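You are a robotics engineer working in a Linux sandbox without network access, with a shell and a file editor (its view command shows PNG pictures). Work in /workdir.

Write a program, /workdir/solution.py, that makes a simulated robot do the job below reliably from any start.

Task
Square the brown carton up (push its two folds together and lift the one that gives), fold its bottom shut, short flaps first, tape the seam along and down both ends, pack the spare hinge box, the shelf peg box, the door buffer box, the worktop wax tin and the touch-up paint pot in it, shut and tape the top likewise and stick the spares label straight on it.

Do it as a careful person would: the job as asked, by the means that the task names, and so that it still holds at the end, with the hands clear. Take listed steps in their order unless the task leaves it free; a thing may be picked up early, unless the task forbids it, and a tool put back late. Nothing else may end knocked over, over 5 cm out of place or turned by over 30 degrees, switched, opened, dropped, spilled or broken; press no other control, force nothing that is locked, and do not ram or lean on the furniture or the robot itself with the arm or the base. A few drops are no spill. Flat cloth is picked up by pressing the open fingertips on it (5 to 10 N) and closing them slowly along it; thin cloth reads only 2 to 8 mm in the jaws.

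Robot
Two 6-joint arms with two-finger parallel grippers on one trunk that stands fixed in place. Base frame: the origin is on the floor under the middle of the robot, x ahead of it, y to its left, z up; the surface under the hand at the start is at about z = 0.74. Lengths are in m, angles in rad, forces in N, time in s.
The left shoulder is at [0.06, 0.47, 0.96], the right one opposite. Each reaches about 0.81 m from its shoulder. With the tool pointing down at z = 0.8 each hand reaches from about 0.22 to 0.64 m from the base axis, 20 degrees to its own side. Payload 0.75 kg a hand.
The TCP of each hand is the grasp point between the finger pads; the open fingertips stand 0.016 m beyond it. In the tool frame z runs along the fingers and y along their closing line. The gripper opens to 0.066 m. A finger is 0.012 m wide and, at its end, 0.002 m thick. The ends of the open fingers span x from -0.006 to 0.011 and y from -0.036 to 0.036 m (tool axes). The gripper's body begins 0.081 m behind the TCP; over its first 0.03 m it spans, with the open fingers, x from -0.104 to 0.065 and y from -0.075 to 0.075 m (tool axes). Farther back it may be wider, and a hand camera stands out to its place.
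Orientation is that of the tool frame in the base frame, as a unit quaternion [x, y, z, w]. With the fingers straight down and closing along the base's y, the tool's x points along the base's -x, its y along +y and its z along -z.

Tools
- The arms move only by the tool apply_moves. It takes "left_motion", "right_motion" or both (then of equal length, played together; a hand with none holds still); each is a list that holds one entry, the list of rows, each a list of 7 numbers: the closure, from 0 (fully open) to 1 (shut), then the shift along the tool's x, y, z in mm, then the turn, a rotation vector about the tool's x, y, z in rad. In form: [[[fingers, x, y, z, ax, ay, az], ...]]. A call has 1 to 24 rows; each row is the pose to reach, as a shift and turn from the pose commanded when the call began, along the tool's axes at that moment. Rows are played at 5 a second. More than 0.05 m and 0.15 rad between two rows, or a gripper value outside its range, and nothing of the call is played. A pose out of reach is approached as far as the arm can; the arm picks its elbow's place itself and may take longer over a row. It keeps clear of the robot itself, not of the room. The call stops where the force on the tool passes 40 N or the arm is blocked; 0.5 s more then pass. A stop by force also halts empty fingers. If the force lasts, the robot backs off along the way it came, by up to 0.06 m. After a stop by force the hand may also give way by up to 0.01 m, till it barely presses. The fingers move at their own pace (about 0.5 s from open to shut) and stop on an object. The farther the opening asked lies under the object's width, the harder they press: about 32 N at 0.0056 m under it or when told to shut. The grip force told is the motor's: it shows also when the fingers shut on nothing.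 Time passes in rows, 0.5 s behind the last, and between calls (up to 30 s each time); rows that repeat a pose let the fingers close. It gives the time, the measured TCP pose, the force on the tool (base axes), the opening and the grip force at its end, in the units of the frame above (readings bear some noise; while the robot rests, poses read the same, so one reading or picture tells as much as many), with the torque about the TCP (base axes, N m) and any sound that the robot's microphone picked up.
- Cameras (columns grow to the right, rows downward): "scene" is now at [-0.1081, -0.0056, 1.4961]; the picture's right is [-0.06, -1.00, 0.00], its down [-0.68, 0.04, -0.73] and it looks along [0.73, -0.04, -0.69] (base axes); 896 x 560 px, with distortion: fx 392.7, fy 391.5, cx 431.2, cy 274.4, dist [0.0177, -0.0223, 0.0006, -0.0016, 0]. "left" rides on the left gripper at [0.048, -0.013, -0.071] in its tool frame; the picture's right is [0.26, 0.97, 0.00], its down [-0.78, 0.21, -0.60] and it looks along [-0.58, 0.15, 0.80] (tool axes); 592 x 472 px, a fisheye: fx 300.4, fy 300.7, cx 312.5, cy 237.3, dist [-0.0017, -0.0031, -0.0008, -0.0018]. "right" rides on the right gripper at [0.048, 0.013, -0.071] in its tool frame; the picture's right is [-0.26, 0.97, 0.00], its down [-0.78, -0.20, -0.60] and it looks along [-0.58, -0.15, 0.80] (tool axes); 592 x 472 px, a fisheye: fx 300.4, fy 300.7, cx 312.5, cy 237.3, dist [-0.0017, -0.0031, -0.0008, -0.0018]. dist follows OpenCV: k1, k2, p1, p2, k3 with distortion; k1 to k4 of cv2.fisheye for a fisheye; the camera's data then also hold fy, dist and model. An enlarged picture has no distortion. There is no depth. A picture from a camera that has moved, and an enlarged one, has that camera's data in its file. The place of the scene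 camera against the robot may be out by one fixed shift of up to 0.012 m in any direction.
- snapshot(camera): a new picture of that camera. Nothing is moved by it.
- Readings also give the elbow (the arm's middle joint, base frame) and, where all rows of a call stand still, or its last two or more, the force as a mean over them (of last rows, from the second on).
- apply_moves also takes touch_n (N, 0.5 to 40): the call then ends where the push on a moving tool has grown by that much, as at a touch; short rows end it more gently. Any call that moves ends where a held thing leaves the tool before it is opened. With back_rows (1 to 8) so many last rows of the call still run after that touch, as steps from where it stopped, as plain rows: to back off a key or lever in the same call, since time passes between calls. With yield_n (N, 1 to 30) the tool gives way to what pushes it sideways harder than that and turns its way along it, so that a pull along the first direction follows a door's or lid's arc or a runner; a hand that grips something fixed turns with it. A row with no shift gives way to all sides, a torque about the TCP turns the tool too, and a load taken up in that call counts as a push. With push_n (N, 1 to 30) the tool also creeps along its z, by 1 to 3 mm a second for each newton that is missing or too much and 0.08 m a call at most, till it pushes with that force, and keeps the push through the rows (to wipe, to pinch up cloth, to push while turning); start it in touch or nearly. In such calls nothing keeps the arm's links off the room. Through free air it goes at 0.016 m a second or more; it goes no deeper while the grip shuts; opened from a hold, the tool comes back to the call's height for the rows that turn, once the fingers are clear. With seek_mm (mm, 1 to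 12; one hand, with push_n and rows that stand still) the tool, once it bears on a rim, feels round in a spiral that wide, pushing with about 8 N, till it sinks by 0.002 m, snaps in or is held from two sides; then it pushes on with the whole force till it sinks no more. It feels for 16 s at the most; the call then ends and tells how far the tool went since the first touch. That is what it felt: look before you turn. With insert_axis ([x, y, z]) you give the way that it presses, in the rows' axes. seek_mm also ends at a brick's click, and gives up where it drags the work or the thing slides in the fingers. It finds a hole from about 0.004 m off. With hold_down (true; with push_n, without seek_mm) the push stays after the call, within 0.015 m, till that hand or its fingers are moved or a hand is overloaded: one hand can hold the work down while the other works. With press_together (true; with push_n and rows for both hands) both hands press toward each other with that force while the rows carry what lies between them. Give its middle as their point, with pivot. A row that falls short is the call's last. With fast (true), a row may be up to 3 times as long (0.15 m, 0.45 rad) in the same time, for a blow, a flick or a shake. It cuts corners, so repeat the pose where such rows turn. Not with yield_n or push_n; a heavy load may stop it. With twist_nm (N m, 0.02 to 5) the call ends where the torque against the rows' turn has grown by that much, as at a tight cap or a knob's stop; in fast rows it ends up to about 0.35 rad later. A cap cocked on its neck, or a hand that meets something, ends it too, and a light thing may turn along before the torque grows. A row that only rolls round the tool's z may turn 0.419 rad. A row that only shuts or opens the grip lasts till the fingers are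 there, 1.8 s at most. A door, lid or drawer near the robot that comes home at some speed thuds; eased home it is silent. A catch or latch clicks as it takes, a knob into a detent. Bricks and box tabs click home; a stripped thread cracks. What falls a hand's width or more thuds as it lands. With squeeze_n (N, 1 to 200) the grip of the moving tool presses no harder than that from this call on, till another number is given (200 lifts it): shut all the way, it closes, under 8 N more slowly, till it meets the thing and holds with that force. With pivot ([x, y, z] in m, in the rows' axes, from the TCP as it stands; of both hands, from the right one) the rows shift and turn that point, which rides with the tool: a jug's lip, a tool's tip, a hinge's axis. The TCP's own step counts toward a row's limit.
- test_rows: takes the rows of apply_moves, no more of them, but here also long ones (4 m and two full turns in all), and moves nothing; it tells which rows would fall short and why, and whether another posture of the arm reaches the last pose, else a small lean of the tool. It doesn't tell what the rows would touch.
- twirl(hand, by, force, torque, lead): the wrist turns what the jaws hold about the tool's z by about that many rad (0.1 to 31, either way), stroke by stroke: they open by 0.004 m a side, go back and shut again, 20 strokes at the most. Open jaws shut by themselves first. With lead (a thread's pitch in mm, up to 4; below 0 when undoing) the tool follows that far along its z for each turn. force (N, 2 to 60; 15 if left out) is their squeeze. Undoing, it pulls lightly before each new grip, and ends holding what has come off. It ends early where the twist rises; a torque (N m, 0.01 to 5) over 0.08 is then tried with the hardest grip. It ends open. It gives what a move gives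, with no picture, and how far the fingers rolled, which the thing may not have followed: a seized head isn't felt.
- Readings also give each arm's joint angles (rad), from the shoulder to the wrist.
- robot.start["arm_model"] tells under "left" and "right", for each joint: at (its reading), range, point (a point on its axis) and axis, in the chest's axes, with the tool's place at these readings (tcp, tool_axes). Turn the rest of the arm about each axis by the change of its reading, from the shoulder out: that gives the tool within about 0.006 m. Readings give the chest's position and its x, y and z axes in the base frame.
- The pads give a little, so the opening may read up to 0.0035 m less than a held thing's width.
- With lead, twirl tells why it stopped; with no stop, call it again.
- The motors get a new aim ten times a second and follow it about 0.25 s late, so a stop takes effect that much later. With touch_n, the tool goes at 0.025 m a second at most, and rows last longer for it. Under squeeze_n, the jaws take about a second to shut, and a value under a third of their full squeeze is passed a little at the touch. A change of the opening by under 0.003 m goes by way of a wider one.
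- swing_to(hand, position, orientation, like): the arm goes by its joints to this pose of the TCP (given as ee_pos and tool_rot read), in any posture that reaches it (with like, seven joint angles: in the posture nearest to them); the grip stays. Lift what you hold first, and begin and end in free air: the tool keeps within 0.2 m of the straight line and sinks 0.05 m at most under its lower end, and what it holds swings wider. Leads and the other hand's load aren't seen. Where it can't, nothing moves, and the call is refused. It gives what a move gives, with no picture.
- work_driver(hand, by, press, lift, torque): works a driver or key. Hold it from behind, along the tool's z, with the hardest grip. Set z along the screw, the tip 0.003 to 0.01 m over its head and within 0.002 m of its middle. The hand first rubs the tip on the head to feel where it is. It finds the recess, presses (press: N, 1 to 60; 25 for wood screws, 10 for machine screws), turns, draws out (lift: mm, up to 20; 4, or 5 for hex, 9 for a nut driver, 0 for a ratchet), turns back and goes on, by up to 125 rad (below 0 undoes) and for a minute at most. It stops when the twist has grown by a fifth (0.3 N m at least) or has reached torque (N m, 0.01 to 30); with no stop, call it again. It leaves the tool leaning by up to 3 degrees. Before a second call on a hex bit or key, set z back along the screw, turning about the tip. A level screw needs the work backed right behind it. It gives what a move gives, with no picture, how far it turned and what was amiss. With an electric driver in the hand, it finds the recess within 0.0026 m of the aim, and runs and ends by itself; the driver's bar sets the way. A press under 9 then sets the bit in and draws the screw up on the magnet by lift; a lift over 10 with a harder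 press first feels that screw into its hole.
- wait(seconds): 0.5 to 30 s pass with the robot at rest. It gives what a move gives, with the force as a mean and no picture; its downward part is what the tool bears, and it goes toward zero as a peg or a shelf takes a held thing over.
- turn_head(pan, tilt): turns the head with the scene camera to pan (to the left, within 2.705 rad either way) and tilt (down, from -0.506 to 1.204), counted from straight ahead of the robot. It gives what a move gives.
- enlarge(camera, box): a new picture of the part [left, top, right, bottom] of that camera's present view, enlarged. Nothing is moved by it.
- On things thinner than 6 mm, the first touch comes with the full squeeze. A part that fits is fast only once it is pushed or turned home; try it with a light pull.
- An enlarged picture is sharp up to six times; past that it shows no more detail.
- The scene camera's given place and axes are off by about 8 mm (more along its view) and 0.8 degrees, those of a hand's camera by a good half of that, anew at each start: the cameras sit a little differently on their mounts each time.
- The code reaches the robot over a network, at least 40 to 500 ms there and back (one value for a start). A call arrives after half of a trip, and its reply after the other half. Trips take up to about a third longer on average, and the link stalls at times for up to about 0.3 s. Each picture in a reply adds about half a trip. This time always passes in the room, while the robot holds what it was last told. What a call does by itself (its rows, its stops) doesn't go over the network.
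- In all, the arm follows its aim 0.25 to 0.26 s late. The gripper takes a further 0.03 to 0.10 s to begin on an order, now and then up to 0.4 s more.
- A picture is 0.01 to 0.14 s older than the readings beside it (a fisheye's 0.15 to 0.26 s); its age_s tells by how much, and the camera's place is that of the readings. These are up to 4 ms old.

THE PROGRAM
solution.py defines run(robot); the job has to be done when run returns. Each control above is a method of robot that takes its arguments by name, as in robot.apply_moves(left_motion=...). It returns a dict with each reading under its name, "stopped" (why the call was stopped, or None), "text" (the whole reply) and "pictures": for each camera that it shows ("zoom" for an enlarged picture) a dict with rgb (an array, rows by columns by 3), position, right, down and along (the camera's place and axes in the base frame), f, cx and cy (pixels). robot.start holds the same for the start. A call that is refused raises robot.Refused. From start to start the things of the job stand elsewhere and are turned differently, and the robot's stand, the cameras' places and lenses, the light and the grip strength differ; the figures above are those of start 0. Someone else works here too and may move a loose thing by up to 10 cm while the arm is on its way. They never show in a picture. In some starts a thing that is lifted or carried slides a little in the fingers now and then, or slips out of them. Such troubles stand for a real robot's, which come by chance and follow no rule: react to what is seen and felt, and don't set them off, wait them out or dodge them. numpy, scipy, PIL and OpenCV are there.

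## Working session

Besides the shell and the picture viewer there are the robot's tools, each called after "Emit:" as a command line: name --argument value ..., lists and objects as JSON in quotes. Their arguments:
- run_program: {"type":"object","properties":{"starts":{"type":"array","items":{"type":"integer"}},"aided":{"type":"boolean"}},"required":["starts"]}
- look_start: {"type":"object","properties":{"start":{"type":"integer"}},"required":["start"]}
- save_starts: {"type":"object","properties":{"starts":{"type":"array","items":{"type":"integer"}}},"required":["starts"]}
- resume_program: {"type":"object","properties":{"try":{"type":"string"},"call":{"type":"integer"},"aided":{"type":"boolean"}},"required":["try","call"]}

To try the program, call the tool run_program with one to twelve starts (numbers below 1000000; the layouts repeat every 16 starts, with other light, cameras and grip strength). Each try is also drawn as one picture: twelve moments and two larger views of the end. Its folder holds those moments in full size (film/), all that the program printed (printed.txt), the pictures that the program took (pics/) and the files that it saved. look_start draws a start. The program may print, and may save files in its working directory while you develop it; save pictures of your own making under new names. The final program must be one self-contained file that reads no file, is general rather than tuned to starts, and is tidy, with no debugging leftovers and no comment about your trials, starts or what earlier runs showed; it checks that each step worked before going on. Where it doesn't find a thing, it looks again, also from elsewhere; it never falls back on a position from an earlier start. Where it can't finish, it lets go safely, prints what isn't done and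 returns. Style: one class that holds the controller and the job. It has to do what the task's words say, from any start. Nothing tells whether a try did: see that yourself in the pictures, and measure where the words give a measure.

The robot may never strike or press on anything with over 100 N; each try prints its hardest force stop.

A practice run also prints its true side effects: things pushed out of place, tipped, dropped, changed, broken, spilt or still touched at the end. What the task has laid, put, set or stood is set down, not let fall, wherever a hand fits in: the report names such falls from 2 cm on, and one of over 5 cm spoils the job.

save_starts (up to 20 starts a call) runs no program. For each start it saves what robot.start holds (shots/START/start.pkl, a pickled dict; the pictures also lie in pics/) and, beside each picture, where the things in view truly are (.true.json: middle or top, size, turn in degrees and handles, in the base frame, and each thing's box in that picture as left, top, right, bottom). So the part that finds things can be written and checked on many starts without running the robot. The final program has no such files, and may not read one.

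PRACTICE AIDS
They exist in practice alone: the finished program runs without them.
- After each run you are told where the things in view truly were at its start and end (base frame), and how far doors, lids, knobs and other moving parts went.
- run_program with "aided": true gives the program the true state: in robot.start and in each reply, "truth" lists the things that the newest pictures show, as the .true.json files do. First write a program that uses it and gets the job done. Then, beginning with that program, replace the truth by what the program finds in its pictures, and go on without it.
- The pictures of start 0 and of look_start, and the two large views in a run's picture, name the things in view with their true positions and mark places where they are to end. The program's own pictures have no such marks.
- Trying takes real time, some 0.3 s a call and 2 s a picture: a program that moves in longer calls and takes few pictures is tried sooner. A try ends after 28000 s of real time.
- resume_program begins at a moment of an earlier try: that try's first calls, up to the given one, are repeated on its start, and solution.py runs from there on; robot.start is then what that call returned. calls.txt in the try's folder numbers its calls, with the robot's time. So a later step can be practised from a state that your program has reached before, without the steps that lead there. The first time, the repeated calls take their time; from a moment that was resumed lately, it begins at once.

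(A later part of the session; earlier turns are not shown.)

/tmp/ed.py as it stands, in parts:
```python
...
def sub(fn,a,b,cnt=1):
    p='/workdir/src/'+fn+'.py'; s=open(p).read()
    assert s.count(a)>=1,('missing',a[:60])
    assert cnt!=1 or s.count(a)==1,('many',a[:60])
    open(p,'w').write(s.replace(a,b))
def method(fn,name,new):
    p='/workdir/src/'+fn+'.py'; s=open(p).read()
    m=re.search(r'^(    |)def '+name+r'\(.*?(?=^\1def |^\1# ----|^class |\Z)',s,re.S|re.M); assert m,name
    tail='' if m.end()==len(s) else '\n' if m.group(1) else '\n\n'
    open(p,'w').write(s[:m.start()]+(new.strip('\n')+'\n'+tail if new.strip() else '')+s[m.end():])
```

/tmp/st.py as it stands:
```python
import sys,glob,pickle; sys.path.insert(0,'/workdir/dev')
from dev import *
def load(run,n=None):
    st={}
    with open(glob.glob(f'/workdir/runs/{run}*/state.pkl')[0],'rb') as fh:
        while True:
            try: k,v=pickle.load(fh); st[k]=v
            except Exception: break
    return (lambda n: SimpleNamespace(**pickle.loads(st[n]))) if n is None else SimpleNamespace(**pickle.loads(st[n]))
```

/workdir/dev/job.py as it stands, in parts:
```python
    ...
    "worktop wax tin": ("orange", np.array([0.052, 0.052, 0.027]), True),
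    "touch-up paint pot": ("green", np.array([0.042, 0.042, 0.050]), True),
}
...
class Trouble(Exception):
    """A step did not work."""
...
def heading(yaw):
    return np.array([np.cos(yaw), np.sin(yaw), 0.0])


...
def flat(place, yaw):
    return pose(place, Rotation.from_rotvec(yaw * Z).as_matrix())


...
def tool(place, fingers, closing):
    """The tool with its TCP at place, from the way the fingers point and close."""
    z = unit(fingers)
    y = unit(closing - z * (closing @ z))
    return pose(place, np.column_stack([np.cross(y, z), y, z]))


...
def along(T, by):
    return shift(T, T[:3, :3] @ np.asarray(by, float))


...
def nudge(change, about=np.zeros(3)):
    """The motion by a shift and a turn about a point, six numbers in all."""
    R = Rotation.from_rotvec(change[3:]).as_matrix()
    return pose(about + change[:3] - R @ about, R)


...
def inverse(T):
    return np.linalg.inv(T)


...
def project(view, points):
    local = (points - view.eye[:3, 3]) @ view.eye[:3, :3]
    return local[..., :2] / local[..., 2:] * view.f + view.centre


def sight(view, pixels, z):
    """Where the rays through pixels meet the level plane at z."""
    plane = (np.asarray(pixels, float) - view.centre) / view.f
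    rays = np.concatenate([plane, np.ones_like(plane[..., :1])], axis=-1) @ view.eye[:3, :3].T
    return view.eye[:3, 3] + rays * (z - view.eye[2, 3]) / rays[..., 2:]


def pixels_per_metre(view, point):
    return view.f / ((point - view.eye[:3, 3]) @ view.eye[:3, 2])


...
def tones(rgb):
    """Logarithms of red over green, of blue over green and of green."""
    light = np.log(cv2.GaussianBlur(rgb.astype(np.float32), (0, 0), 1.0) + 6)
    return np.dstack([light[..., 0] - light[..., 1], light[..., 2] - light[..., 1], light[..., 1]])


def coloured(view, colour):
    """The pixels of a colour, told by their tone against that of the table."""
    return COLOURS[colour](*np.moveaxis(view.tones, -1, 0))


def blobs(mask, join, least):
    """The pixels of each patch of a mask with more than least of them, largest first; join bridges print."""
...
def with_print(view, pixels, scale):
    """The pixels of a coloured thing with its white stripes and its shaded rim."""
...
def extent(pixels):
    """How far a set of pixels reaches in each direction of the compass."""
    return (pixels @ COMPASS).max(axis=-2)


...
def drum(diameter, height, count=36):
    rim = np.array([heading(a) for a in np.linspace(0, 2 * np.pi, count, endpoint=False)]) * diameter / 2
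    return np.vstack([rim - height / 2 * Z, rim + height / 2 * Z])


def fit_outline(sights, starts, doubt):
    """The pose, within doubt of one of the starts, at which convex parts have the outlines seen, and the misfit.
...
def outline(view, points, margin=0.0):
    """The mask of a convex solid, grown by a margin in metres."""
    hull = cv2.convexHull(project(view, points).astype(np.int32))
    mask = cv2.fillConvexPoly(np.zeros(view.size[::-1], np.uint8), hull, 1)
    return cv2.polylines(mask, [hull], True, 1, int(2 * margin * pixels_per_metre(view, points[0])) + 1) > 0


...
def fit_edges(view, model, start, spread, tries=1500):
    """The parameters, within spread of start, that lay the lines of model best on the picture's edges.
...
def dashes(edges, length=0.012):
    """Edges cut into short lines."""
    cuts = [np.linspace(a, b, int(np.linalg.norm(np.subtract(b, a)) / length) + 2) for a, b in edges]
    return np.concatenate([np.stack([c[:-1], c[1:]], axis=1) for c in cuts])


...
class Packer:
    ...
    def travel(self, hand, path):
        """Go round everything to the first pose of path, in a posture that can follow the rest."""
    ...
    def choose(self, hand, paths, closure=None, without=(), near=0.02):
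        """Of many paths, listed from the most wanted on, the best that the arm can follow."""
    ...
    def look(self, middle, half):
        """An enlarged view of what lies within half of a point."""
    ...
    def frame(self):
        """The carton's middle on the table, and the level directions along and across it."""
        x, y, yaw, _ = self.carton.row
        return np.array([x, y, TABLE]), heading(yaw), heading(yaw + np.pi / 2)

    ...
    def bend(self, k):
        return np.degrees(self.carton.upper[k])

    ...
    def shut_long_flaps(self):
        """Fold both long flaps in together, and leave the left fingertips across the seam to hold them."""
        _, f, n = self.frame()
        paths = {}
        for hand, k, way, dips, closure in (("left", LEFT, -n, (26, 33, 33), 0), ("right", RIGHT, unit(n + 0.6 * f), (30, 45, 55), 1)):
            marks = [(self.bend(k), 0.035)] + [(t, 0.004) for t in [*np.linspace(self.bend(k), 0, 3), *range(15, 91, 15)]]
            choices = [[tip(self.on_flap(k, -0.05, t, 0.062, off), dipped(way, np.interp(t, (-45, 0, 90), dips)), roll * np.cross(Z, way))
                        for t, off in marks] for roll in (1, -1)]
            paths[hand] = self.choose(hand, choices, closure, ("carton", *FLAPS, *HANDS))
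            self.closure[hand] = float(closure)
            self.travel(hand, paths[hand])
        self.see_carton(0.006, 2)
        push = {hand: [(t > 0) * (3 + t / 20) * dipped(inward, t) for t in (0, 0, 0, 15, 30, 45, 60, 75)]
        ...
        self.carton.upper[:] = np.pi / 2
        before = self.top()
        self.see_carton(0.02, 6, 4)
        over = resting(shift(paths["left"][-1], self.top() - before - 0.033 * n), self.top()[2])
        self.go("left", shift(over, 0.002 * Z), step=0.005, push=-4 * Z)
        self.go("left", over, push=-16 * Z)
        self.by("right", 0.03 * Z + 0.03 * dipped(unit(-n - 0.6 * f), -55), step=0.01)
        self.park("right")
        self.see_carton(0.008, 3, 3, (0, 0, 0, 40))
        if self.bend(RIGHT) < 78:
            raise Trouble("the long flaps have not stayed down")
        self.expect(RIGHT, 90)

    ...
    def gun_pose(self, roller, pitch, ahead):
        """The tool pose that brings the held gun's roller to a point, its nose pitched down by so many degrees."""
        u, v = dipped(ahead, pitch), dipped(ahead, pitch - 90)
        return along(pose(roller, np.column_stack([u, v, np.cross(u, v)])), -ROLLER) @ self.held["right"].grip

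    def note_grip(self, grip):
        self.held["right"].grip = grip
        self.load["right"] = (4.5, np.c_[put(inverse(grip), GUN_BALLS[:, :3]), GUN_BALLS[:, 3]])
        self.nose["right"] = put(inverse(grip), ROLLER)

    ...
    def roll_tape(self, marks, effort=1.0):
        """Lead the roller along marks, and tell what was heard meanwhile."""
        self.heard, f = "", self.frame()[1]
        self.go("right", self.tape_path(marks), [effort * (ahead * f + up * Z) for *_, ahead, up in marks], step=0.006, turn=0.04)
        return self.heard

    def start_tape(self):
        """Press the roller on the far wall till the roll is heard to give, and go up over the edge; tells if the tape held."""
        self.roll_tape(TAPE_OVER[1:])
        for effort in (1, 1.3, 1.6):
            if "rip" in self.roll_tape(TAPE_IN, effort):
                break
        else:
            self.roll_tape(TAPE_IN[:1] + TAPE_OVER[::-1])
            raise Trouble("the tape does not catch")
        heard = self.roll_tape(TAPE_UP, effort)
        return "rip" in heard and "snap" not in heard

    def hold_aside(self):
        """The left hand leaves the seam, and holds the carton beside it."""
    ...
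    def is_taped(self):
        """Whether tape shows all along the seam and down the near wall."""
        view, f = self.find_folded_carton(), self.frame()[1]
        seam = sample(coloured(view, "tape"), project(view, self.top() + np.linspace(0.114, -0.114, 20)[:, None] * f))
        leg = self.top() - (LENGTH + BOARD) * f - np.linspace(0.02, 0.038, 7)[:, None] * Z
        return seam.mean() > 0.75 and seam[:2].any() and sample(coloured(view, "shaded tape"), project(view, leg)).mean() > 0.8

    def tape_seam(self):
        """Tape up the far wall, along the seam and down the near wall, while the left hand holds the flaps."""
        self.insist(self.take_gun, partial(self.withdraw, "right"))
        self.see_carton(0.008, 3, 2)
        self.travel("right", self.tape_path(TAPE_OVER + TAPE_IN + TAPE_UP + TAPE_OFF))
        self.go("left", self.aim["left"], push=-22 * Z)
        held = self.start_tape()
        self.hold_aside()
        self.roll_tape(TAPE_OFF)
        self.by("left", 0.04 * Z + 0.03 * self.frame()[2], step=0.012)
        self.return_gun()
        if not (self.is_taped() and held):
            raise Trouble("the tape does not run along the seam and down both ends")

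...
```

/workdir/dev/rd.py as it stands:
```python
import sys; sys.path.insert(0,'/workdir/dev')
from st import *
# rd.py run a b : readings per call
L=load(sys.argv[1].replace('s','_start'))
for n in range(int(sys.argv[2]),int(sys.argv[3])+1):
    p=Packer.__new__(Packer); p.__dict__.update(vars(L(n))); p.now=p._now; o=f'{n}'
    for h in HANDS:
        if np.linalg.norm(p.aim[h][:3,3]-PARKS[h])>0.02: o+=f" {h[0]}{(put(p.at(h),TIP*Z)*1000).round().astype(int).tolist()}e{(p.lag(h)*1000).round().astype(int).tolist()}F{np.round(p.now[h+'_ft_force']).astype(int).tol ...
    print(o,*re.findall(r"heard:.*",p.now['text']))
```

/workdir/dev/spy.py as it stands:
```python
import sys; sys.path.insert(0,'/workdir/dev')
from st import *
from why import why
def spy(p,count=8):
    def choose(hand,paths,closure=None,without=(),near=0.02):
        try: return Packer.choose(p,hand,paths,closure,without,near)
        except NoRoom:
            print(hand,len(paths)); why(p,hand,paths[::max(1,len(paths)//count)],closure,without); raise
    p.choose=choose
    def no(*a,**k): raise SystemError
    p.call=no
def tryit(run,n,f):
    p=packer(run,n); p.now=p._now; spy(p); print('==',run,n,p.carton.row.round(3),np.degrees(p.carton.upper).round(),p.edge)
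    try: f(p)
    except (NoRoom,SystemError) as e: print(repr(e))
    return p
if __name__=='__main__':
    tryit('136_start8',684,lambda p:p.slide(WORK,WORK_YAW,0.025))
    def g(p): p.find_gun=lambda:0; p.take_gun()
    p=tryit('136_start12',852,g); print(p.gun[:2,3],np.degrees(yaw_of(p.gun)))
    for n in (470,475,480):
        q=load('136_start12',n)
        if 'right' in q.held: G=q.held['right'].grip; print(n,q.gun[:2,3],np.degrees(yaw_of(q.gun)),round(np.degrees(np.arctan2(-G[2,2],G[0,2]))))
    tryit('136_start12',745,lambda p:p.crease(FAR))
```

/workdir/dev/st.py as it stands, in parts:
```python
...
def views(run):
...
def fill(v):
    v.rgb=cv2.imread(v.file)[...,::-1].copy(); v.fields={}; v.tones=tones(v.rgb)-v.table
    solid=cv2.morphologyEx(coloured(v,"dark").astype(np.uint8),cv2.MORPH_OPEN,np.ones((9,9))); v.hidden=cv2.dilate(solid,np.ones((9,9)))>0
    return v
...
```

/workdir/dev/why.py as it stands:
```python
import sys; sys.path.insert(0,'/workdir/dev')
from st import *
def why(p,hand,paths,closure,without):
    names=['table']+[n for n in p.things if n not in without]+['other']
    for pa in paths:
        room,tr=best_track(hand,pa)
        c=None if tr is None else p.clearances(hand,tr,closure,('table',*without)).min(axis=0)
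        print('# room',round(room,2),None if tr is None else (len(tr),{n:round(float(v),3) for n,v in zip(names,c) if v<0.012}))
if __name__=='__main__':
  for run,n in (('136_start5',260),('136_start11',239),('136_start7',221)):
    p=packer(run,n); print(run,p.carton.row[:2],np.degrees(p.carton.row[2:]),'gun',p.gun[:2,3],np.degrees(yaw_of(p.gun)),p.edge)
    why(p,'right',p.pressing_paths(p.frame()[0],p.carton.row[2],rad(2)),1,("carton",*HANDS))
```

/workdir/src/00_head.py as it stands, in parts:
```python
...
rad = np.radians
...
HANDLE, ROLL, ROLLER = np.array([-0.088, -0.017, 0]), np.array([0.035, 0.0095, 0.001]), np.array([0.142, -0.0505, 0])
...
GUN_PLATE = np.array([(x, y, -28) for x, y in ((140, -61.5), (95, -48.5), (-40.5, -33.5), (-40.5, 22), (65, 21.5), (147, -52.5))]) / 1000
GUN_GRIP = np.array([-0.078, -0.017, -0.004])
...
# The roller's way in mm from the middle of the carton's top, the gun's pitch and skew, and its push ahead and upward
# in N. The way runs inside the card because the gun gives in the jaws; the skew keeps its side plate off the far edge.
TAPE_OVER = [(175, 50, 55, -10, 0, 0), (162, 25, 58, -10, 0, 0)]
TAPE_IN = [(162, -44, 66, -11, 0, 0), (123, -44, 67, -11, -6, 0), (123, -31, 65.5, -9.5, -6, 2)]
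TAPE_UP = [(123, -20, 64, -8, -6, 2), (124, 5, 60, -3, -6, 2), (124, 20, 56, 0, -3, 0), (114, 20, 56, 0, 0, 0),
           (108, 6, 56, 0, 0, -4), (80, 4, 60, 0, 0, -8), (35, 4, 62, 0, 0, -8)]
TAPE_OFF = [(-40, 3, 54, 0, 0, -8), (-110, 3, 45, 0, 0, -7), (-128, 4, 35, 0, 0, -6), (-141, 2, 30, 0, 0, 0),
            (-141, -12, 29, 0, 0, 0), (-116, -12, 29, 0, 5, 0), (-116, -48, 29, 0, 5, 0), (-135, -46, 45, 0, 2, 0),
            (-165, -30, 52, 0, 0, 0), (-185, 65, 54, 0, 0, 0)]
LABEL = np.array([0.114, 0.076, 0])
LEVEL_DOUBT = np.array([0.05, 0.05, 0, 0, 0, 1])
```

```bash
cd /workdir && python3 - <<'E'
import sys; sys.path.insert(0,'dev')
from ed import *
s=open('src/00_head.py').read()
i=s.index('TAPE_OVER = ['); j=s.index('LABEL = ')
s=s[:i]+'''TAPE_OVER = [(175, 50, 55, -10, 0, 0), (162, 25, 58, -10, 0, 0)]
TAPE_IN = [(162, -44, 66, -11, 0, 0), (123, -44, 67, -11, -6, 0), (123, -31, 65.5, -9.5, -6, 2)]
TAPE_UP = [(123, -20, 64, -8, -6, 2), (124, 5, 60, -3, -6, 2), (124, 20, 56, 0, -3, 0), (114, 22, 56, 0, 0, 0)]
TAPE_ON = [(114, 22, 56, 0, 0, 0), (108, 6, 56, 0, 0, -4), (80, 4, 60, 0, 0, -8), (35, 4, 62, 0, 0, -8)]
TAPE_OFF = [(-40, 3, 54, 0, 0, -8), (-110, 3, 45, 0, 0, -7), (-128, 4, 35, 0, 0, -6), (-143, 2, 29, 0, 0, 0),
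            (-143, -25, 24, 0, 0, 0), (-116, -25, 24, 0, 5, 0), (-116, -38, 24, 0, 5, 0), (-117, 8, 24, 0, 5, 0),
            (-150, 8, 30, 0, 0, 0), (-185, 65, 54, 0, 0, 0)]
'''+s[j:]
s=s.replace("""# in N. The way runs inside the card because the gun gives in the jaws; the skew keeps its side plate off the far edge.
""","""# in N. The way runs inside the card because the gun gives in the jaws; the skew keeps its side plate off the far edge.
# Pressed on the near edge from above the roller would jam, so it meets that wall lower down and rolls back up.
""")
open('src/00_head.py','w').write(s)
method('75_tape','see_gun','''    def gun_seat(self):
        """Where the middle of the gun's grip is on the tool."""
        return along(inverse(self.held["right"].grip), GUN_GRIP)

    def fit_gun(self, spread):
        """A view of the held gun, how far off its seat the edges of its side plate and its roll show it, and the fit."""
        arcs = [drum(diameter, 0)[2:17] + ROLL - 0.025 * Z for diameter in (0.106, 0.072)]
        lines = dashes([edge for line in (GUN_PLATE, *arcs) for edge in zip(line, line[1:])]) - GUN_GRIP
        seat = self.at("right") @ self.gun_seat()
        view = self.look(put(seat, [0.13, 0, 0]), 0.19)
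        view.hidden[:] = False
        return view, *fit_edges(view, lambda rows: np.array([put(seat @ nudge(row), lines) for row in rows]), np.zeros(6), spread)

    def see_gun(self):
        """Find how the gun sits in the jaws, from views of it in a few poses."""
        seat, plate, sights = self.gun_seat(), GUN_PLATE - GUN_GRIP, []
        for yaw in (45, 15, 65, 30):
            with suppress(NoRoom):
                self.travel("right", self.choose("right", [[self.gun_pose(np.array([0.5, y, z]), 55, heading(rad(yaw)))]
                                                           for y, z in product((-0.15, -0.25, -0.35), (0.98, 1.03))]))
                (view, off, fit), T = self.fit_gun([0.008, 0.006, 0.008, 0.05, 0.25, 0.06]), self.at("right")
                if fit > 0.3:
                    sights.append((view, T, project(view, put(T @ seat @ nudge(off), plate)), plate))
            if len(sights) > 1:
                S, misfit = fit_outline(sights, [seat], np.array([0.003, 0.001, 0.003, 0.02, 0.08, 0.02]))
                if misfit < 0.003:
                    return self.note_grip(inverse(along(S, -GUN_GRIP)))
        raise Trouble("the tape gun is not to be seen in the hand")

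    def follow_gun(self):
        """Take note of how far the gun has swung sideways in the jaws."""
        _, off, fit = self.fit_gun([0.004, 0.002, 0.001, 0.1, 0.25, 0.15])
        if fit > 0.3 and abs(off[4]) > 0.02:
            self.note_grip(inverse(along(self.gun_seat() @ nudge(off * [0, 0, 0, 0, 0.8, 0]), -GUN_GRIP)))
''')
method('75_tape','start_tape','''    def start_tape(self):
        """Press the roller on the far wall till the roll is heard to give, and go up over the edge; tells if the tape held."""
        self.roll_tape(TAPE_OVER[1:])
        for effort, higher in ((1, 0), (1.25, 4), (1.5, 8)):
            self.follow_gun()
            marks = [(x, z + higher, *rest) for x, z, *rest in TAPE_IN]
            if "rip" in self.roll_tape(TAPE_OVER[1:] + marks, effort):
                heard = self.roll_tape(TAPE_UP, effort)
                self.follow_gun()
                return "rip" in heard + self.roll_tape(TAPE_ON) and "snap" not in heard + self.heard
            self.roll_tape(marks[:1] + TAPE_OVER[1:])
        raise Trouble("the tape does not catch")
''')
sub('75_tape','TAPE_OVER + TAPE_IN + TAPE_UP + TAPE_OFF','TAPE_OVER + TAPE_IN + TAPE_UP + TAPE_ON + TAPE_OFF')
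sub('75_tape','np.linspace(0.02, 0.038, 7)','np.linspace(0.014, 0.038, 9)')
sub('75_tape','seam.mean() > 0.75 and seam[:2].any() and','seam.mean() > 0.9 and')
E
cat dev/ed.py | head -12; awk '/^\[802\]/,/^\[840\]/' runs/139_start18/log.txt | cut -c1-130; sed -n '/def see_carton/,/def lay_ready/p' src/60_carton.py | head -120
```

```text
import re,sys
def sub(fn,a,b,cnt=1):
    p='/workdir/src/'+fn+'.py'; s=open(p).read()
    assert s.count(a)>=1,('missing',a[:60])
    assert cnt!=1 or s.count(a)==1,('many',a[:60])
    open(p,'w').write(s.replace(a,b))
def method(fn,name,new):
    p='/workdir/src/'+fn+'.py'; s=open(p).read()
    m=re.search(r'^(    |)def '+name+r'\(.*?(?=^\1def |^\1# ----|^class |\Z)',s,re.S|re.M); assert m,name
    tail='' if m.end()==len(s) else '\n' if m.group(1) else '\n\n'
    open(p,'w').write(s[:m.start()]+(new.strip('\n')+'\n'+tail if new.strip() else '')+s[m.end():])
[802] C 0.436 -0.125 48 91 f0.32 e2,1,0 wNone t90 |90/- 90/- 90/- 90/-
[802] Drawing back, because the tape does not run along the seam and down both ends. shut_and_tape:2065 tape_seam:1857
[808] C 0.436 -0.125 48 91 f0.33 e3,1,-0 wNone t90 |90/- 90/- 90/- 90/-
== survey  [808] 1475s
label feeder [2.6 1.6] -0.2; spare hinge  [ 0.8 -1.6] 0.7; shelf peg bo [-2.4  1.2] -0.3; door buffer  [-0.2  0.4] 0.7; worktop wa
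[813] C 0.436 -0.125 48 91 f0.28 e3,1,-0 w89.2 t90 |90/91 90/90 90/91 90/90
[823] C 0.417 -0.145 48 91 f0.34 e3,1,0 wNone t90 |90/- 90/- 90/- 90/-
== slide  [823] 1498s
== square  [823] 1498s
== shut_short_flaps  [823] 1498s
== slide  [823] 1498s
[825] trim l [-4. -2.  4.] 2 [-0.  1. -1.] 0.5
[829] C 0.417 -0.145 48 91 f0.31 e3,1,0 w89.2 t90 |90/91 90/90 90/91 90/90
[835] C 0.417 -0.145 48 91 f0.30 e3,1,0 w89.2 t90 |90/90 90/90 90/91 90/90
[840] C 0.416 -0.148 50 90 f0.29 e-0,0,1 w89.2 t90 |90/91 90/90 90/91 74/90
    def see_carton(self, shifted=0.012, turned_by=4, sheared=0, bent=(0, 0, 0, 0), least=0.2):
        """Fit the carton and its upper flaps anew, within so much of where they are thought to be; gives the view."""
        points = self.solid().reshape(-1, 3)
        middle = (points.min(axis=0) + points.max(axis=0)) / 2
        view = self.look(middle, 0.25 + shifted)
        spread = [shifted, shifted, rad(turned_by), rad(sheared) + 1e-4]
        row, fit = fit_carton(view, self.faces(), self.carton.row, self.carton.height, spread)
        if self.carton.height is None and row[3] < rad(12):
            row, fit = fit_carton(view, self.faces(), [*row[:3], FLAT], None, [0.012, 0.012, 0.05, 1e-4])
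            row[3] = FLAT
        if any(bent):
            for k in np.flatnonzero(bent):
                bends = self.carton.upper[k] + rad(np.arange(-bent[k], bent[k] + 1, 1.5))
                bends = bends[(bends > rad(-75)) & (bends < rad(110))]
                self.carton.upper[k] = (fit_long_flap if k % 2 else fit_short_flap)(view, self.carton, row, k, bends)
            row, fit = fit_carton(view, self.faces(), row, self.carton.height, np.minimum(spread, [0.008, 0.008, 0.05, 0.07]))
        if fit < least:
            raise Trouble("the carton is not as it should be")
        self.carton.row = row
        self.note_carton()
        return view

    def find_carton(self, bent=(0, 0, 0, 0)):
        """With the hands away, look for the carton where it should be and, if it is not plainly there, all round."""
        self.note_carton()
        self.park()
        carton = self.carton
        loose = max(*carton.upper, *carton.lower) < rad(70) or carton.row[3] < rad(78)
        with suppress(Trouble):
            return self.see_carton(0.03, 10, 12 if loose else 4, bent, least=0.28)
        view = self.look([*carton.row[:2], TABLE + 0.08], 0.42)
        angles = carton.row[3:] if not loose else rad([45, 68, 91, 114] if carton.height else [2, 24, 46, 68])
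        fits = [fit_carton(view, self.faces(), [*carton.row[:3], angle], carton.height, [0.12, 0.12, rad(40), rad(12 if loose else 4)])
                for angle in angles]
        before, carton.row = carton.row, max(fits, key=lambda fit: fit[1])[0]
        try:
            return self.see_carton(0.012, 4, 6, bent)
        except Trouble:
            carton.row = before
            raise

    def find_folded_carton(self):
        """Find the carton after its long flaps have been folded: they lie flat if tape holds them, and else spring up."""
        self.park()
        view = self.look(self.top(), 0.28)
        tape = coloured(view, "tape") & outline(view, self.lid(), 0.04)
        for k in (LEFT, RIGHT):
            self.expect(k, 90 if tape.sum() > (0.055 * pixels_per_metre(view, self.top())) ** 2 else SPRUNG)
        return self.find_carton()

    # ---- moving the carton ----

    def together(self, paths, push):
        """The hands meet the carton at the second poses of their paths, take it along and leave it for the last."""
        if not paths:
            raise Trouble("the carton is out of reach")
        for hand, path in paths.items():
            self.travel(hand, path)
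        self.see_carton(0.006, 2)
        push = {hand: np.broadcast_to(push[hand], (len(path) - 2, 3)) for hand, path in paths.items()}
        self.move({hand: path[1] for hand, path in paths.items()}, step=0.005)
        self.move({hand: path[1:-1] for hand, path in paths.items()}, step=0.012, turn=0.06, push=push)
        self.move({hand: path[-2:] for hand, path in paths.items()}, step=0.01)

    def pinch(self, frames, spins, turns, dips, force):
        """Press the long walls between the hands, and take the point between them through frames, spinning it.

        Open jaws that face their wall keep it from turning; a hand that has to come at a slant presses with shut ones.
        """
        paths, push, moving = {}, {}, ("carton", *FLAPS, *HANDS, *self.packed)
        for hand, side in zip(HANDS, (1, -1)):
            choices, wall = [], side * (WIDTH + BOARD) * Y
            for turn, dip, roll in product(turns, dips, (1, -1)):
                way = heading(side * rad(turn - 90))
                T = tip(wall, way, roll * np.cross(Z, way))
                path = [F @ turned(turned(T, np.cross(Z, way), rad(dip) * np.cos(spin) ** 3, wall), Y, spin, wall)
                        for F, spin in zip(frames, spins)]
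                choices.append([shift(path[0], side * 0.03 * frames[0][:3, 1])] + path + [shift(path[-1], side * 0.03 * frames[-1][:3, 1])])
            try:
                paths[hand], self.closure[hand] = self.choose(hand, choices[:2 * len(dips)], 0, moving, near=0.012), 0.0
            except NoRoom:
                if len(turns) == 1:
                    raise
                paths[hand], self.closure[hand] = self.choose(hand, choices, 1, moving, near=0.012), 1.0
            push[hand] = [-side * force * F[:3, 1] for F in frames]
        self.together(paths, push)

    def slide(self, place, yaw, within=0.012):
        """Slide the standing carton to a place."""
        for _ in range(4):
            z = max(self.carton.height - 0.025, UPRIGHT + 0.005)
            here, goal = flat([*self.carton.row[:2], z], self.carton.row[2]), flat([*place[:2], z], yaw)
            if steps(here, goal, within, 6 * within) == 1:
                return
            self.pinch([between(here, goal, t) for t in np.linspace(0, 1, 5)], np.zeros(5), (0, 25, 45), (25, 35, 45), 5)
            self.carton.row[:3] = *place[:2], yaw
            self.find_carton()
        raise Trouble("the carton does not follow the hands")

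    def turn_over(self):
        """Lift the carton between the hands, turn it end over end and stand it on its taped bottom."""
        middle, yaw = self.frame()[0], self.carton.row[2]
        heights = [INVERTED - 0.028, *[0.935] * 9, UPRIGHT + 0.04, UPRIGHT + 0.027]
        frames, spins = [flat([*middle[:2], z], yaw) for z in heights], np.r_[0, np.linspace(0, np.pi, 9), np.pi, np.pi]
        try:
            self.pinch(frames, spins, (0,), (18, 26), 11)
        except NoRoom:
            self.pinch(frames, -spins, (0,), (18, 26), 11)
        self.carton.height, self.carton.row[3] = UPRIGHT, np.pi - self.carton.row[3]
        self.carton.upper, self.carton.lower = self.carton.lower, self.carton.upper
        self.find_carton((10, 10, 10, 10))

    # ---- squaring it up ----

    def stopping_paths(self, middle, yaw):
        """For a lying carton there, the choices for the hand that stops its left fold."""
        a, b = heading(yaw), heading(yaw + np.pi / 2)
        stops = []
        for turn, dip, roll in product((0, 15, 30), (50, 53), (1, -1)):
            way = heading(yaw + rad(turn))
```

```bash
cd /workdir && python3 - <<'E'
import sys; sys.path.insert(0,'dev')
from ed import *
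sub('70_flaps','''        _, f, n = self.frame()
        paths = {}
        for hand, k, way, dips, closure in''','''        (_, f, n), paths, taped = self.frame(), {}, self.bend(LEFT) > 85
        for hand, k, way, dips, closure in''')
sub('70_flaps','(0, 0, 0, 40))','(0, 0, 0, 0 if taped else 40))')
E
sed -n '/def patches/,/def find_gun/p' src/40_eyes.py; cat > /tmp/c.py <<'E'
import sys; sys.path.insert(0,'/workdir/dev')
from spy import *
V=views('139_start20'); ks=[k for k in V if 185<k<210]; print(ks)
out=[]
for k in ks[:2]+ks[-1:]:
    v=fill(V[k]); c=project(v,np.array([0.295,0.035,0.765])); s=0.08*pixels_per_metre(v,np.array([0.295,0.035,0.765]))
    im=v.rgb.copy(); im[coloured(v,'green')&(np.indices(v.hidden.shape).sum(0)%2==0)]=255
    out.append(cv2.resize(cv2.getRectSubPix(im,(int(2*s),)*2,tuple(c.astype(float))),(300,300))[...,::-1])
cv2.imwrite('/workdir/tmp/m.png',np.hstack(out))
E
OMP_NUM_THREADS=1 python3 /tmp/c.py
```

```text
    def patches(self, colour, z, around=-0.12):
        """The places on the table, and off the leaflet, where a colour shows at some height."""
        view = self.look([0.48, around, TABLE], 0.66)
        places = [sight(view, pixels.mean(axis=0), z) for pixels in blobs(coloured(view, colour), 3, (0.012 * pixels_per_metre(view, WORK)) ** 2)]
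        return [p for p in places if self.edge - 0.03 < p[0] < 0.8 and -0.9 < p[1] < 0.6 and box_distance(*self.things["leaflet"], p) > 0][:4]

    def search(self, name, colour, z, fit, half):
        """Look for a thing where it was last seen, then at each patch of its colour, then with the arms away and the head turned."""

        def places():
            if name in self.things:
                yield self.things[name][0][:3, 3]
            yield from self.patches(colour, z)
            self.park()
            for pan, around in ((PAN + 0.5, 0.2), (PAN - 0.4, -0.45)):
                self.face(pan)
                yield from self.patches(colour, z, around)

        scene = self.scene
        try:
            for place in places():
                view = self.look(place, half)
                scale = pixels_per_metre(view, place)
                for join in (0.005, 0.03):
                    for pixels in blobs(coloured(view, colour), join * scale, (0.015 * scale) ** 2)[:3]:
                        found = fit(view, pixels, sight(view, pixels.mean(axis=0), z))
                        if found is not None:
                            return found
        finally:
            if self.scene is not scene:
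                self.face(PAN)
        raise Trouble(f"the {name} is not to be seen")

    def find_good(self, name):
        colour, size, is_round = GOODS[name]
        solid = drum(size[0], size[2]) if is_round else block(size)

        def fit(view, pixels, middle):
            whole, best, least = with_print(view, pixels, pixels_per_metre(view, middle)), None, 0.003
            for order in ([0, 1, 2], [0, 2, 1], [1, 2, 0]):
                corners, upright = solid[:, order], is_round and order[2] == 2
                starts = [flat([*middle[:2], TABLE + size[order[2]] / 2], k * np.pi / 4) for k in range(1 if upright else 4)]
                T, misfit = fit_outline([(view, np.eye(4), whole, corners)], starts, LEVEL_DOUBT)
                if misfit < least:
                    best, least = SimpleNamespace(T=T, size=size[order], corners=corners, round=upright), misfit - 0.001
                if least < 0.0003:
                    break
            return best

        good = self.goods[name] = self.search(name, colour, TABLE + size[2] / 2, fit, 0.13)
        self.things[name] = (good.T, good.size / 2)
        return good

    def find_label(self):
        """The label on its feeder; its x axis points into the feeder."""

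        def fit(view, pixels, middle):
            starts = [flat(middle, yaw) for yaw in (-0.5, 0, 0.5)]
            T, misfit = fit_outline([(view, np.eye(4), pixels, block(LABEL))], starts, LEVEL_DOUBT)
            return flat(T[:3, 3], wrap(yaw_of(T), np.pi)) if misfit < 0.003 else None

        self.label = self.search("label feeder", "white", TABLE + 0.075, fit, 0.15)
        self.things["label feeder"] = (along(self.label, [0.0145, 0, -0.037]), np.array([0.0715, 0.06, 0.039]))

    def find_gun(self):
[197, 198, 199, 202, 203, 206, 207]
```

View /workdir/tmp/m.png

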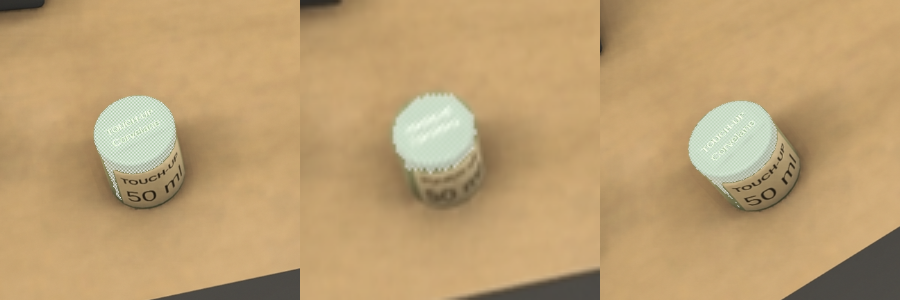

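```bash
cd /workdir && sed -n '46,108p' src/20_vision.py; grep -n "fit_outline" src/*.py | cut -c1-90
```

```text
def blobs(mask, join, least):
    """The pixels of each patch of a mask with more than least of them, largest first; join bridges print."""
    mask = cv2.morphologyEx(mask.astype(np.uint8), cv2.MORPH_OPEN, np.ones((2, 2), np.uint8), anchor=(1, 1))
    size = int(join) + 1
    _, labels = cv2.connectedComponents(cv2.dilate(mask, np.ones((size, size), np.uint8)))
    counts = np.bincount(labels[mask > 0], minlength=1)
    return [np.argwhere((labels == k) & (mask > 0))[:, ::-1] - 0.5 for k in np.argsort(-counts) if counts[k] > least]


def with_print(view, pixels, scale):
    """The pixels of a coloured thing with its white stripes and its shaded rim."""
    apart = np.ones(view.size[::-1], np.uint8)
    apart[tuple(pixels.astype(int).T[::-1])] = 0
    apart = cv2.distanceTransform(apart, cv2.DIST_L2, 3) / scale
    rim = (apart < 0.001) & (np.hypot(view.tones[..., 0], view.tones[..., 1]) > 0.25)
    return np.argwhere(rim | (apart < 0.005) & coloured(view, "white"))[:, ::-1]


def extent(pixels):
    """How far a set of pixels reaches in each direction of the compass."""
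    return (pixels @ COMPASS).max(axis=-2)


def block(size):
    return np.array(list(product((-0.5, 0.5), repeat=3))) * size


def drum(diameter, height, count=36):
    rim = np.array([heading(a) for a in np.linspace(0, 2 * np.pi, count, endpoint=False)]) * diameter / 2
    return np.vstack([rim - height / 2 * Z, rim + height / 2 * Z])


def fit_outline(sights, starts, doubt):
    """The pose, within doubt of one of the starts, at which convex parts have the outlines seen, and the misfit.

    A sight is a view, the pose of whatever carries the thing, and the pixels and the corners of one part.
    """
    sights = [(view, T, extent(pixels) + 0.5, corners) for view, T, pixels, corners in sights]

    def misses(x, start):
        S = start @ nudge(x * doubt)
        return np.concatenate([(extent(project(view, put(T @ S, corners))) - wanted) * 1000
                               / pixels_per_metre(view, (T @ S)[:3, 3]) for view, T, wanted, corners in sights] + [x])

    fits = [(least_squares(misses, np.zeros(6), loss="cauchy", args=(start,), max_nfev=40), start) for start in starts]
    best, start = min(fits, key=lambda pair: pair[0].cost)
    return start @ nudge(best.x * doubt), np.percentile(np.abs(best.fun[:-6]), 70) / 1000


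def outline(view, points, margin=0.0):
    """The mask of a convex solid, grown by a margin in metres."""
    hull = cv2.convexHull(project(view, points).astype(np.int32))
    mask = cv2.fillConvexPoly(np.zeros(view.size[::-1], np.uint8), hull, 1)
    return cv2.polylines(mask, [hull], True, 1, int(2 * margin * pixels_per_metre(view, points[0])) + 1) > 0


def still_there(view, colour, points):
    """Whether a colour fills what shows of the outline of a solid, and keeps within it."""
    mask = cv2.morphologyEx(coloured(view, colour).astype(np.uint8), cv2.MORPH_OPEN, np.ones((3, 3))) > 0
    inside, around = outline(view, points), outline(view, points, 0.02) & ~outline(view, points, 0.004)
    missing = 0.4 * (inside & ~view.hidden).sum() - (inside & mask).sum()
    return max(missing, (around & mask).sum()) < 0.04 * inside.sum()

src/20_vision.py:78:def fit_outline(sights, starts, doubt):
src/40_eyes.py:172:                T, misfit = fit_outline([(view, np.eye(4), whole, corne
src/40_eyes.py:188:            T, misfit = fit_outline([(view, np.eye(4), pixels, block(LA
src/40_eyes.py:204:                T, misfit = fit_outline([(view, np.eye(4), *part) for p
src/75_tape.py:63:                S, misfit = fit_outline(sights, [seat], np.array([0.003,
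src/80_pack.py:124:            T, _ = fit_outline([(view, np.eye(4), pixels, block(LABEL))
```

```bash
cd /workdir && cat > /tmp/e.py <<'E'
import sys; sys.path.insert(0,'/workdir/dev')
from spy import *
V=views('139_start20'); size=GOODS['touch-up paint pot'][1]
for k in (197,203,207):
    v=fill(V[k]); P=np.array([0.295,0.035,0.765]); sc=pixels_per_metre(v,P)
    px=blobs(coloured(v,'green'),0.005*sc,(0.015*sc)**2)[0]; whole=with_print(v,px,sc); mid=sight(v,px.mean(axis=0),0.765)
    C=drum(size[0],size[2]); T,m=fit_outline([(v,np.eye(4),whole,C)],[flat(mid,0)],LEVEL_DOUBT)
    print(k,((T[:3,3]-P)*1000).round(),round(m*1000,1),((extent(project(v,put(T,C)))-extent(whole)-0.5)/sc*1000).round().astype(int)[::2].tolist())
    # dark print
    w=v.tones[...,2]; bh=cv2.morphologyEx(w.astype(np.float32),cv2.MORPH_BLACKHAT,np.ones((int(0.004*sc)|1,)*2))
    m0=outline(v,put(flat(P,0),C)); print(np.percentile(bh[m0],[50,90,99]).round(2),np.percentile(bh[outline(v,put(flat(P,0),C),0.02)&~outline(v,put(flat(P,0),C),0.003)],[50,99,100]).round(2), (coloured(v,'green')&m0).sum()/m0.sum())
E
OMP_NUM_THREADS=1 python3 /tmp/e.py; awk '/^\[60[0-9]\]|^== pack/,/^\[684\]/' runs/139_start23/log.txt | cut -c1-140 | tail -12; python3 dev/rd.py 139s23 655 665 | cut -c1-150;  sed -n '/def pack/,/def take_label/p' src/80_pack.py
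```

```text
197 [22.  9.  0.] 11.3 [0, 0, 0, 1, 1, 1, 1, -1, -2, -1, 0, 1, 6, 11, 15, 18, 20, 20, 19, 17, 13, 9, 4, -1]
[0.   0.19 0.62] [0.   0.07 0.35] 0.5079734605983005
203 [-0.  8.  0.] 3.8 [0, 1, 7, 12, 16, 18, 13, 9, 5, 3, 2, 2, 3, 0, 0, 0, 0, 0, 0, 0, 0, 0, 0, 0]
[0.   0.17 0.6 ] [0.   0.08 0.35] 0.4575044177164681
207 [21.  8.  0.] 12.0 [0, 0, 0, 0, 1, 1, -1, -1, 0, 0, 4, 9, 14, 18, 20, 21, 21, 19, 16, 12, 7, 1, -1, 0]
[0.   0.2  0.67] [0.   0.05 0.33] 0.5290834159319735
[651] C 0.401 -0.190 7 92 f0.38 e-1,1,-0 w88.2 t90 |-0/0 -40/-40 1/-0 -48/-47
[658] trim r [-3.  2.  2.] 1 [-1. -1. -2.] 1.69
[660] C 0.402 -0.191 7 91 f0.39 e0,1,0 wNone t90 |-0/- -40/- 1/- -48/-47
== pack spare hinge box [660] 1335s
[ 4.  2. -0.] 0 -0.0022
[665] Drawing back, because the fingers came down on the shelf peg box. pack:1890 hand_over:1924 shift_good:1168 pick:1134
[669] trim l [-3.  1.  2.] 1 [ 1. -0. -2.] 1.64
[677] C 0.402 -0.191 7 92 f0.39 e-0,1,-0 wNone t90 |-0/- -40/- 1/- -48/-47
== survey  [677] 1357s
label feeder [0.9 1.1] 0.1; door buffer  [0.7 1.1] 0.7; shelf peg bo [0.4 1.5] -0.7; worktop wax  [0.4 1.4] -67.0; touch-up pai [1.2 1.1] 33
[679] trim l [ 1. -3.  3.] 2 [-3. -1. -2.] 1.12
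[684] Drawing back, because the fingers came down on the shelf peg box. pack:1890 hand_over:1924 shift_good:1168 pick:1134
655 r[407,-231,764]e[0,0,2]F[-1,0,1]P[0,0,0]
656 r[404,-218,968]e[-1,3,2]F[0,1,-2]P[0,0,0]
657
658
659
660
661
662 l[608,260,796]e[0,2,3]F[-2,2,0]P[0,0,0]
663 l[608,260,796]e[0,2,3]F[-2,2,0]P[0,0,0]
664 l[608,259,765]e[0,1,4]F[-2,2,1]P[0,0,0]
665 l[609,258,758]e[2,0,9]F[-5,4,4]P[0,0,0]
    def packing_paths(self, name, grip):
        """The ways down into the carton to a good's berth, with the good either way round."""
        berth = shift(self.berth(name), -self.drift * self.frame()[1])
        way = [shift(self.berth(name, (0.7, 0.7, 0)), 0.2 * Z), shift(berth, 0.045 * Z), berth]
        turn = np.pi / 2 - np.arctan2(grip[1, 1], grip[0, 1])
        return [[T @ flat([0, 0, 0], turn + half) @ grip for T in way] for half in (0, np.pi)]

    def packing_grips(self, name):
        """The grips with which the right hand can bring a good to its berth."""
        good = self.goods[name]
        choices = [self.grips(good, 0.016, [(lean, 0)]) for lean in (0, 12, -12, 22, -22, 30)]
        scores = [max(self.rate("right", path, 1 - good.size[1] / JAW, ("carton", *HANDS), 0.012)
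                      for path in self.packing_paths(name, grips[0])) for grips in choices]
        if max(scores) <= 0:
            raise NoRoom(f"no way into the carton for the {name}")
        return [grip for grips, score in zip(choices, scores) if score > 0.8 * max(scores) for grip in grips]

    def pack(self, name):
        """Put a good in the carton; the left hand first brings it within reach of the right if need be."""
        self.right_good(name)
        grips = self.packing_grips(name)
        try:
            self.way_to("right", name, grips)
        except NoRoom:
            self.hand_over(name, grips)
        grip = self.pick("right", name, grips)
        self.see_carton(0.008, 3)
        load = self.load.pop("right")
        path = self.choose("right", self.packing_paths(name, grip), 1 - self.goods[name].size[1] / JAW, ("carton",), near=0.012)
        self.load["right"] = load
        self.goods[name].T = path[-1] @ inverse(grip)
        self.held["right"].opening = 1 - (self.goods[name].size[1] + 0.01) / JAW
        self.travel("right", path)
        self.see_carton(0.006, 2)
        self.set_down("right", path)
        self.check_berth(name)

    def check_berth(self, name):
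        """See that a good stands at its berth, by the far and right edges of its top, and aim better for the next."""
        view, (colour, size, _) = self.find_carton(), GOODS[name]
        berth, (_, f, n) = self.berth(name), self.frame()
        scale = pixels_per_metre(view, berth[:3, 3])
        for pixels in blobs(coloured(view, colour) & outline(view, put(berth, block(size)), 0.02), 0.005 * scale, (0.015 * scale) ** 2):
            top = sight(view, pixels, berth[2, 3] + size[2] / 2) - berth[:3, 3]
            ahead, aside = np.percentile(top @ f, 99.5) - size[1] / 2, np.percentile(top @ n, 0.5) + size[0] / 2
            if max(abs(ahead), abs(aside)) < 0.014:
                self.drift += 0.6 * ahead
                self.packed.append(name)
                return self.note_carton()
        raise Trouble(f"the {name} is not at its place in the carton")

    def hand_over(self, name, grips):
        """The left hand stands a good where the right can take it by one of some grips."""
        good, goals = self.goods[name], []
        for spot, yaw in product(self.free_spots(name, np.arange(0.29, 0.44, 0.02), (0.04, 0.02, 0.06, 0)), rad(np.arange(0, 180, 30))):
            paths = [[shift(T, 0.045 * Z), T] for T in (flat(spot, yaw) @ grip for grip in grips[::1 + 2 * good.round])]
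            if len(goals) < 12 and any(self.rate("right", path, 0, (name, *HANDS), 0.012) > 0.7 for path in paths):
                goals += [flat(spot, yaw), flat(spot, yaw + np.pi)]
        self.shift_good("left", name, goals)
        self.park("left")
        self.find_good(name)

    # ---- the label ----

    def take_label(self):
```

```bash
cd /workdir && for r in "139s27 893 896" "139s27 950 953" "139s27 1001 1004" "139s23 621 624" "139s31 130 135" "139s27 320 327" "139s27 372 379"; do echo "# $r"; python3 dev/rd.py $r | grep '\[' | cut -c1-130 | tail -4; done; grep -E "^(327|135)\b" runs/139_start27/calls.txt runs/139_start31/calls.txt | cut -c1-200; sed -n '/def calibrate/,/def survey/p' src/40_eyes.py
```

```text
# 139s27 893 896
893 r[371,37,801]e[1,-1,2]F[4,5,-1]P[0,0,0]
894 r[371,37,801]e[1,-1,2]F[4,5,-1]P[0,0,0]
895 r[371,38,774]e[2,0,5]F[-2,-2,0]P[0,0,0]
896 r[373,39,761]e[4,1,7]F[0,-1,1]P[0,0,0]
# 139s27 950 953
950 r[381,39,790]e[-1,-3,-7]F[3,4,-1]P[0,0,0]
951 r[383,39,796]e[1,-3,-1]F[0,0,-1]P[0,0,0]
952 r[383,39,796]e[1,-3,-1]F[0,0,-1]P[0,0,0]
953 r[384,43,771]e[2,1,6]F[0,0,1]P[0,0,0]
# 139s27 1001 1004
1001 r[375,43,812]e[-4,-1,-7]F[2,5,0]P[0,0,0]
1002 r[377,45,819]e[-2,1,0]F[0,0,-1]P[0,0,0]
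1003 r[377,45,819]e[-2,1,0]F[0,0,-1]P[0,0,0]
1004 r[377,46,806]e[-2,2,6]F[0,1,2]P[0,0,0]
# 139s23 621 624
621 r[294,36,799]e[1,-3,-5]F[1,3,-1]P[0,0,0]
622 r[293,41,806]e[-1,1,2]F[0,-1,-1]P[0,0,0]
623 r[293,41,806]e[-1,1,2]F[0,-1,-1]P[0,0,0]
624 r[294,42,781]e[0,3,5]F[-1,0,0]P[0,0,0]
# 139s31 130 135
132 r[375,-591,760]e[0,0,-1]F[1,-1,0]P[0,0,0]
133 r[375,-591,755]e[0,-1,9]F[-16,2,36]P[0,0,0]
134 r[375,-591,755]e[0,-1,9]F[-16,2,36]P[0,0,0]
135 r[375,-591,756]e[0,-1,-44]F[-3,1,8]P[0,0,0]
# 139s27 320 327
322 r[267,-252,1000]e[3,-1,2]F[2,0,0]P[0,0,0]
323 r[267,-247,989]e[3,3,10]F[-2,-3,14]P[0,0,0]
324 r[268,-249,983]e[4,1,4]F[0,0,6]P[0,0,0]
325 r[266,-281,1021]e[2,0,2]F[0,0,-1]P[0,0,0]
# 139s27 372 379
376 l[517,-30,1031]e[-1,-1,-5]F[-1,1,-1]P[0,0,0]
377 l[517,-30,1031]e[-1,-1,-5]F[-1,1,-1]P[0,0,0]
378 l[516,-31,994]e[-2,-2,-1]F[0,0,-1]P[0,0,0]
379 l[515,-29,970]e[-3,0,-26]F[1,0,1]P[0,0,-10]
runs/139_start27/calls.txt:135 283.3 s enlarge
runs/139_start27/calls.txt:327 671.6 s apply_moves
runs/139_start31/calls.txt:135 254.4 s apply_moves
runs/139_start31/calls.txt:327 581.6 s enlarge
    def calibrate(self, count, touch):
        """Show the fingertips to the camera, in the air or on the table, and find its errors and those of the joints."""
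        for k, hand in enumerate(HANDS):
            self.grip(0, hand)
            shown = sum(arm == k for arm, _ in self.touches) if touch else 0
            for _ in range(2 * count):
                T = self.showing(hand, *((TABLE, TABLE, 65) if touch else (0.85, 1.02, 15))) if shown < count else None
                if T is None:
                    break
                self.travel(hand, [shift(T, 0.05 * Z), T] if touch else T)
                with suppress(Trouble):
                    if touch and self.touch_table(hand, T):
                        self.touches.append((k, self.joints(hand) - self.offset[hand]))
                view = self.look(T[:3, 3], 0.11)
                marks = finger_marks(view, self.at(hand), self.gap(hand))
                view = SimpleNamespace(eye=inverse(nudge(self.camera_error, WORK)) @ view.eye, f=view.f, centre=view.centre)
                self.sightings += [(k, self.joints(hand) - self.offset[hand], view, *mark) for mark in marks]
                if touch:
                    self.go(hand, shift(T, 0.05 * Z))
                shown += bool(marks)
            self.park(hand)
        errors, misfit = fit_errors(self.sightings, self.touches)
        if misfit > 0.002 or len(self.sightings) < 20:
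            raise Trouble("the arms and the camera do not agree")
        self.camera_error = errors[12:]
        for hand, offset in zip(HANDS, errors.reshape(3, 6)):
            self.offset[hand], self.q[hand] = offset, self.q[hand] + offset - self.offset[hand]
            self.aim[hand] = forward(hand, self.q[hand])

    def refine_calibration(self):
        self.calibrate(3, True)
        self.survey()

    def touch_table(self, hand, T):
        self.go(hand, shift(T, 0.01 * Z), step=0.015)
        for depth in (0.004, 0.009, 0.014):
            self.go(hand, shift(T, -depth * Z), step=0.0025)
            if self.lag(hand)[2] > 0.003:
                return True
        return False

    def survey(self):
```

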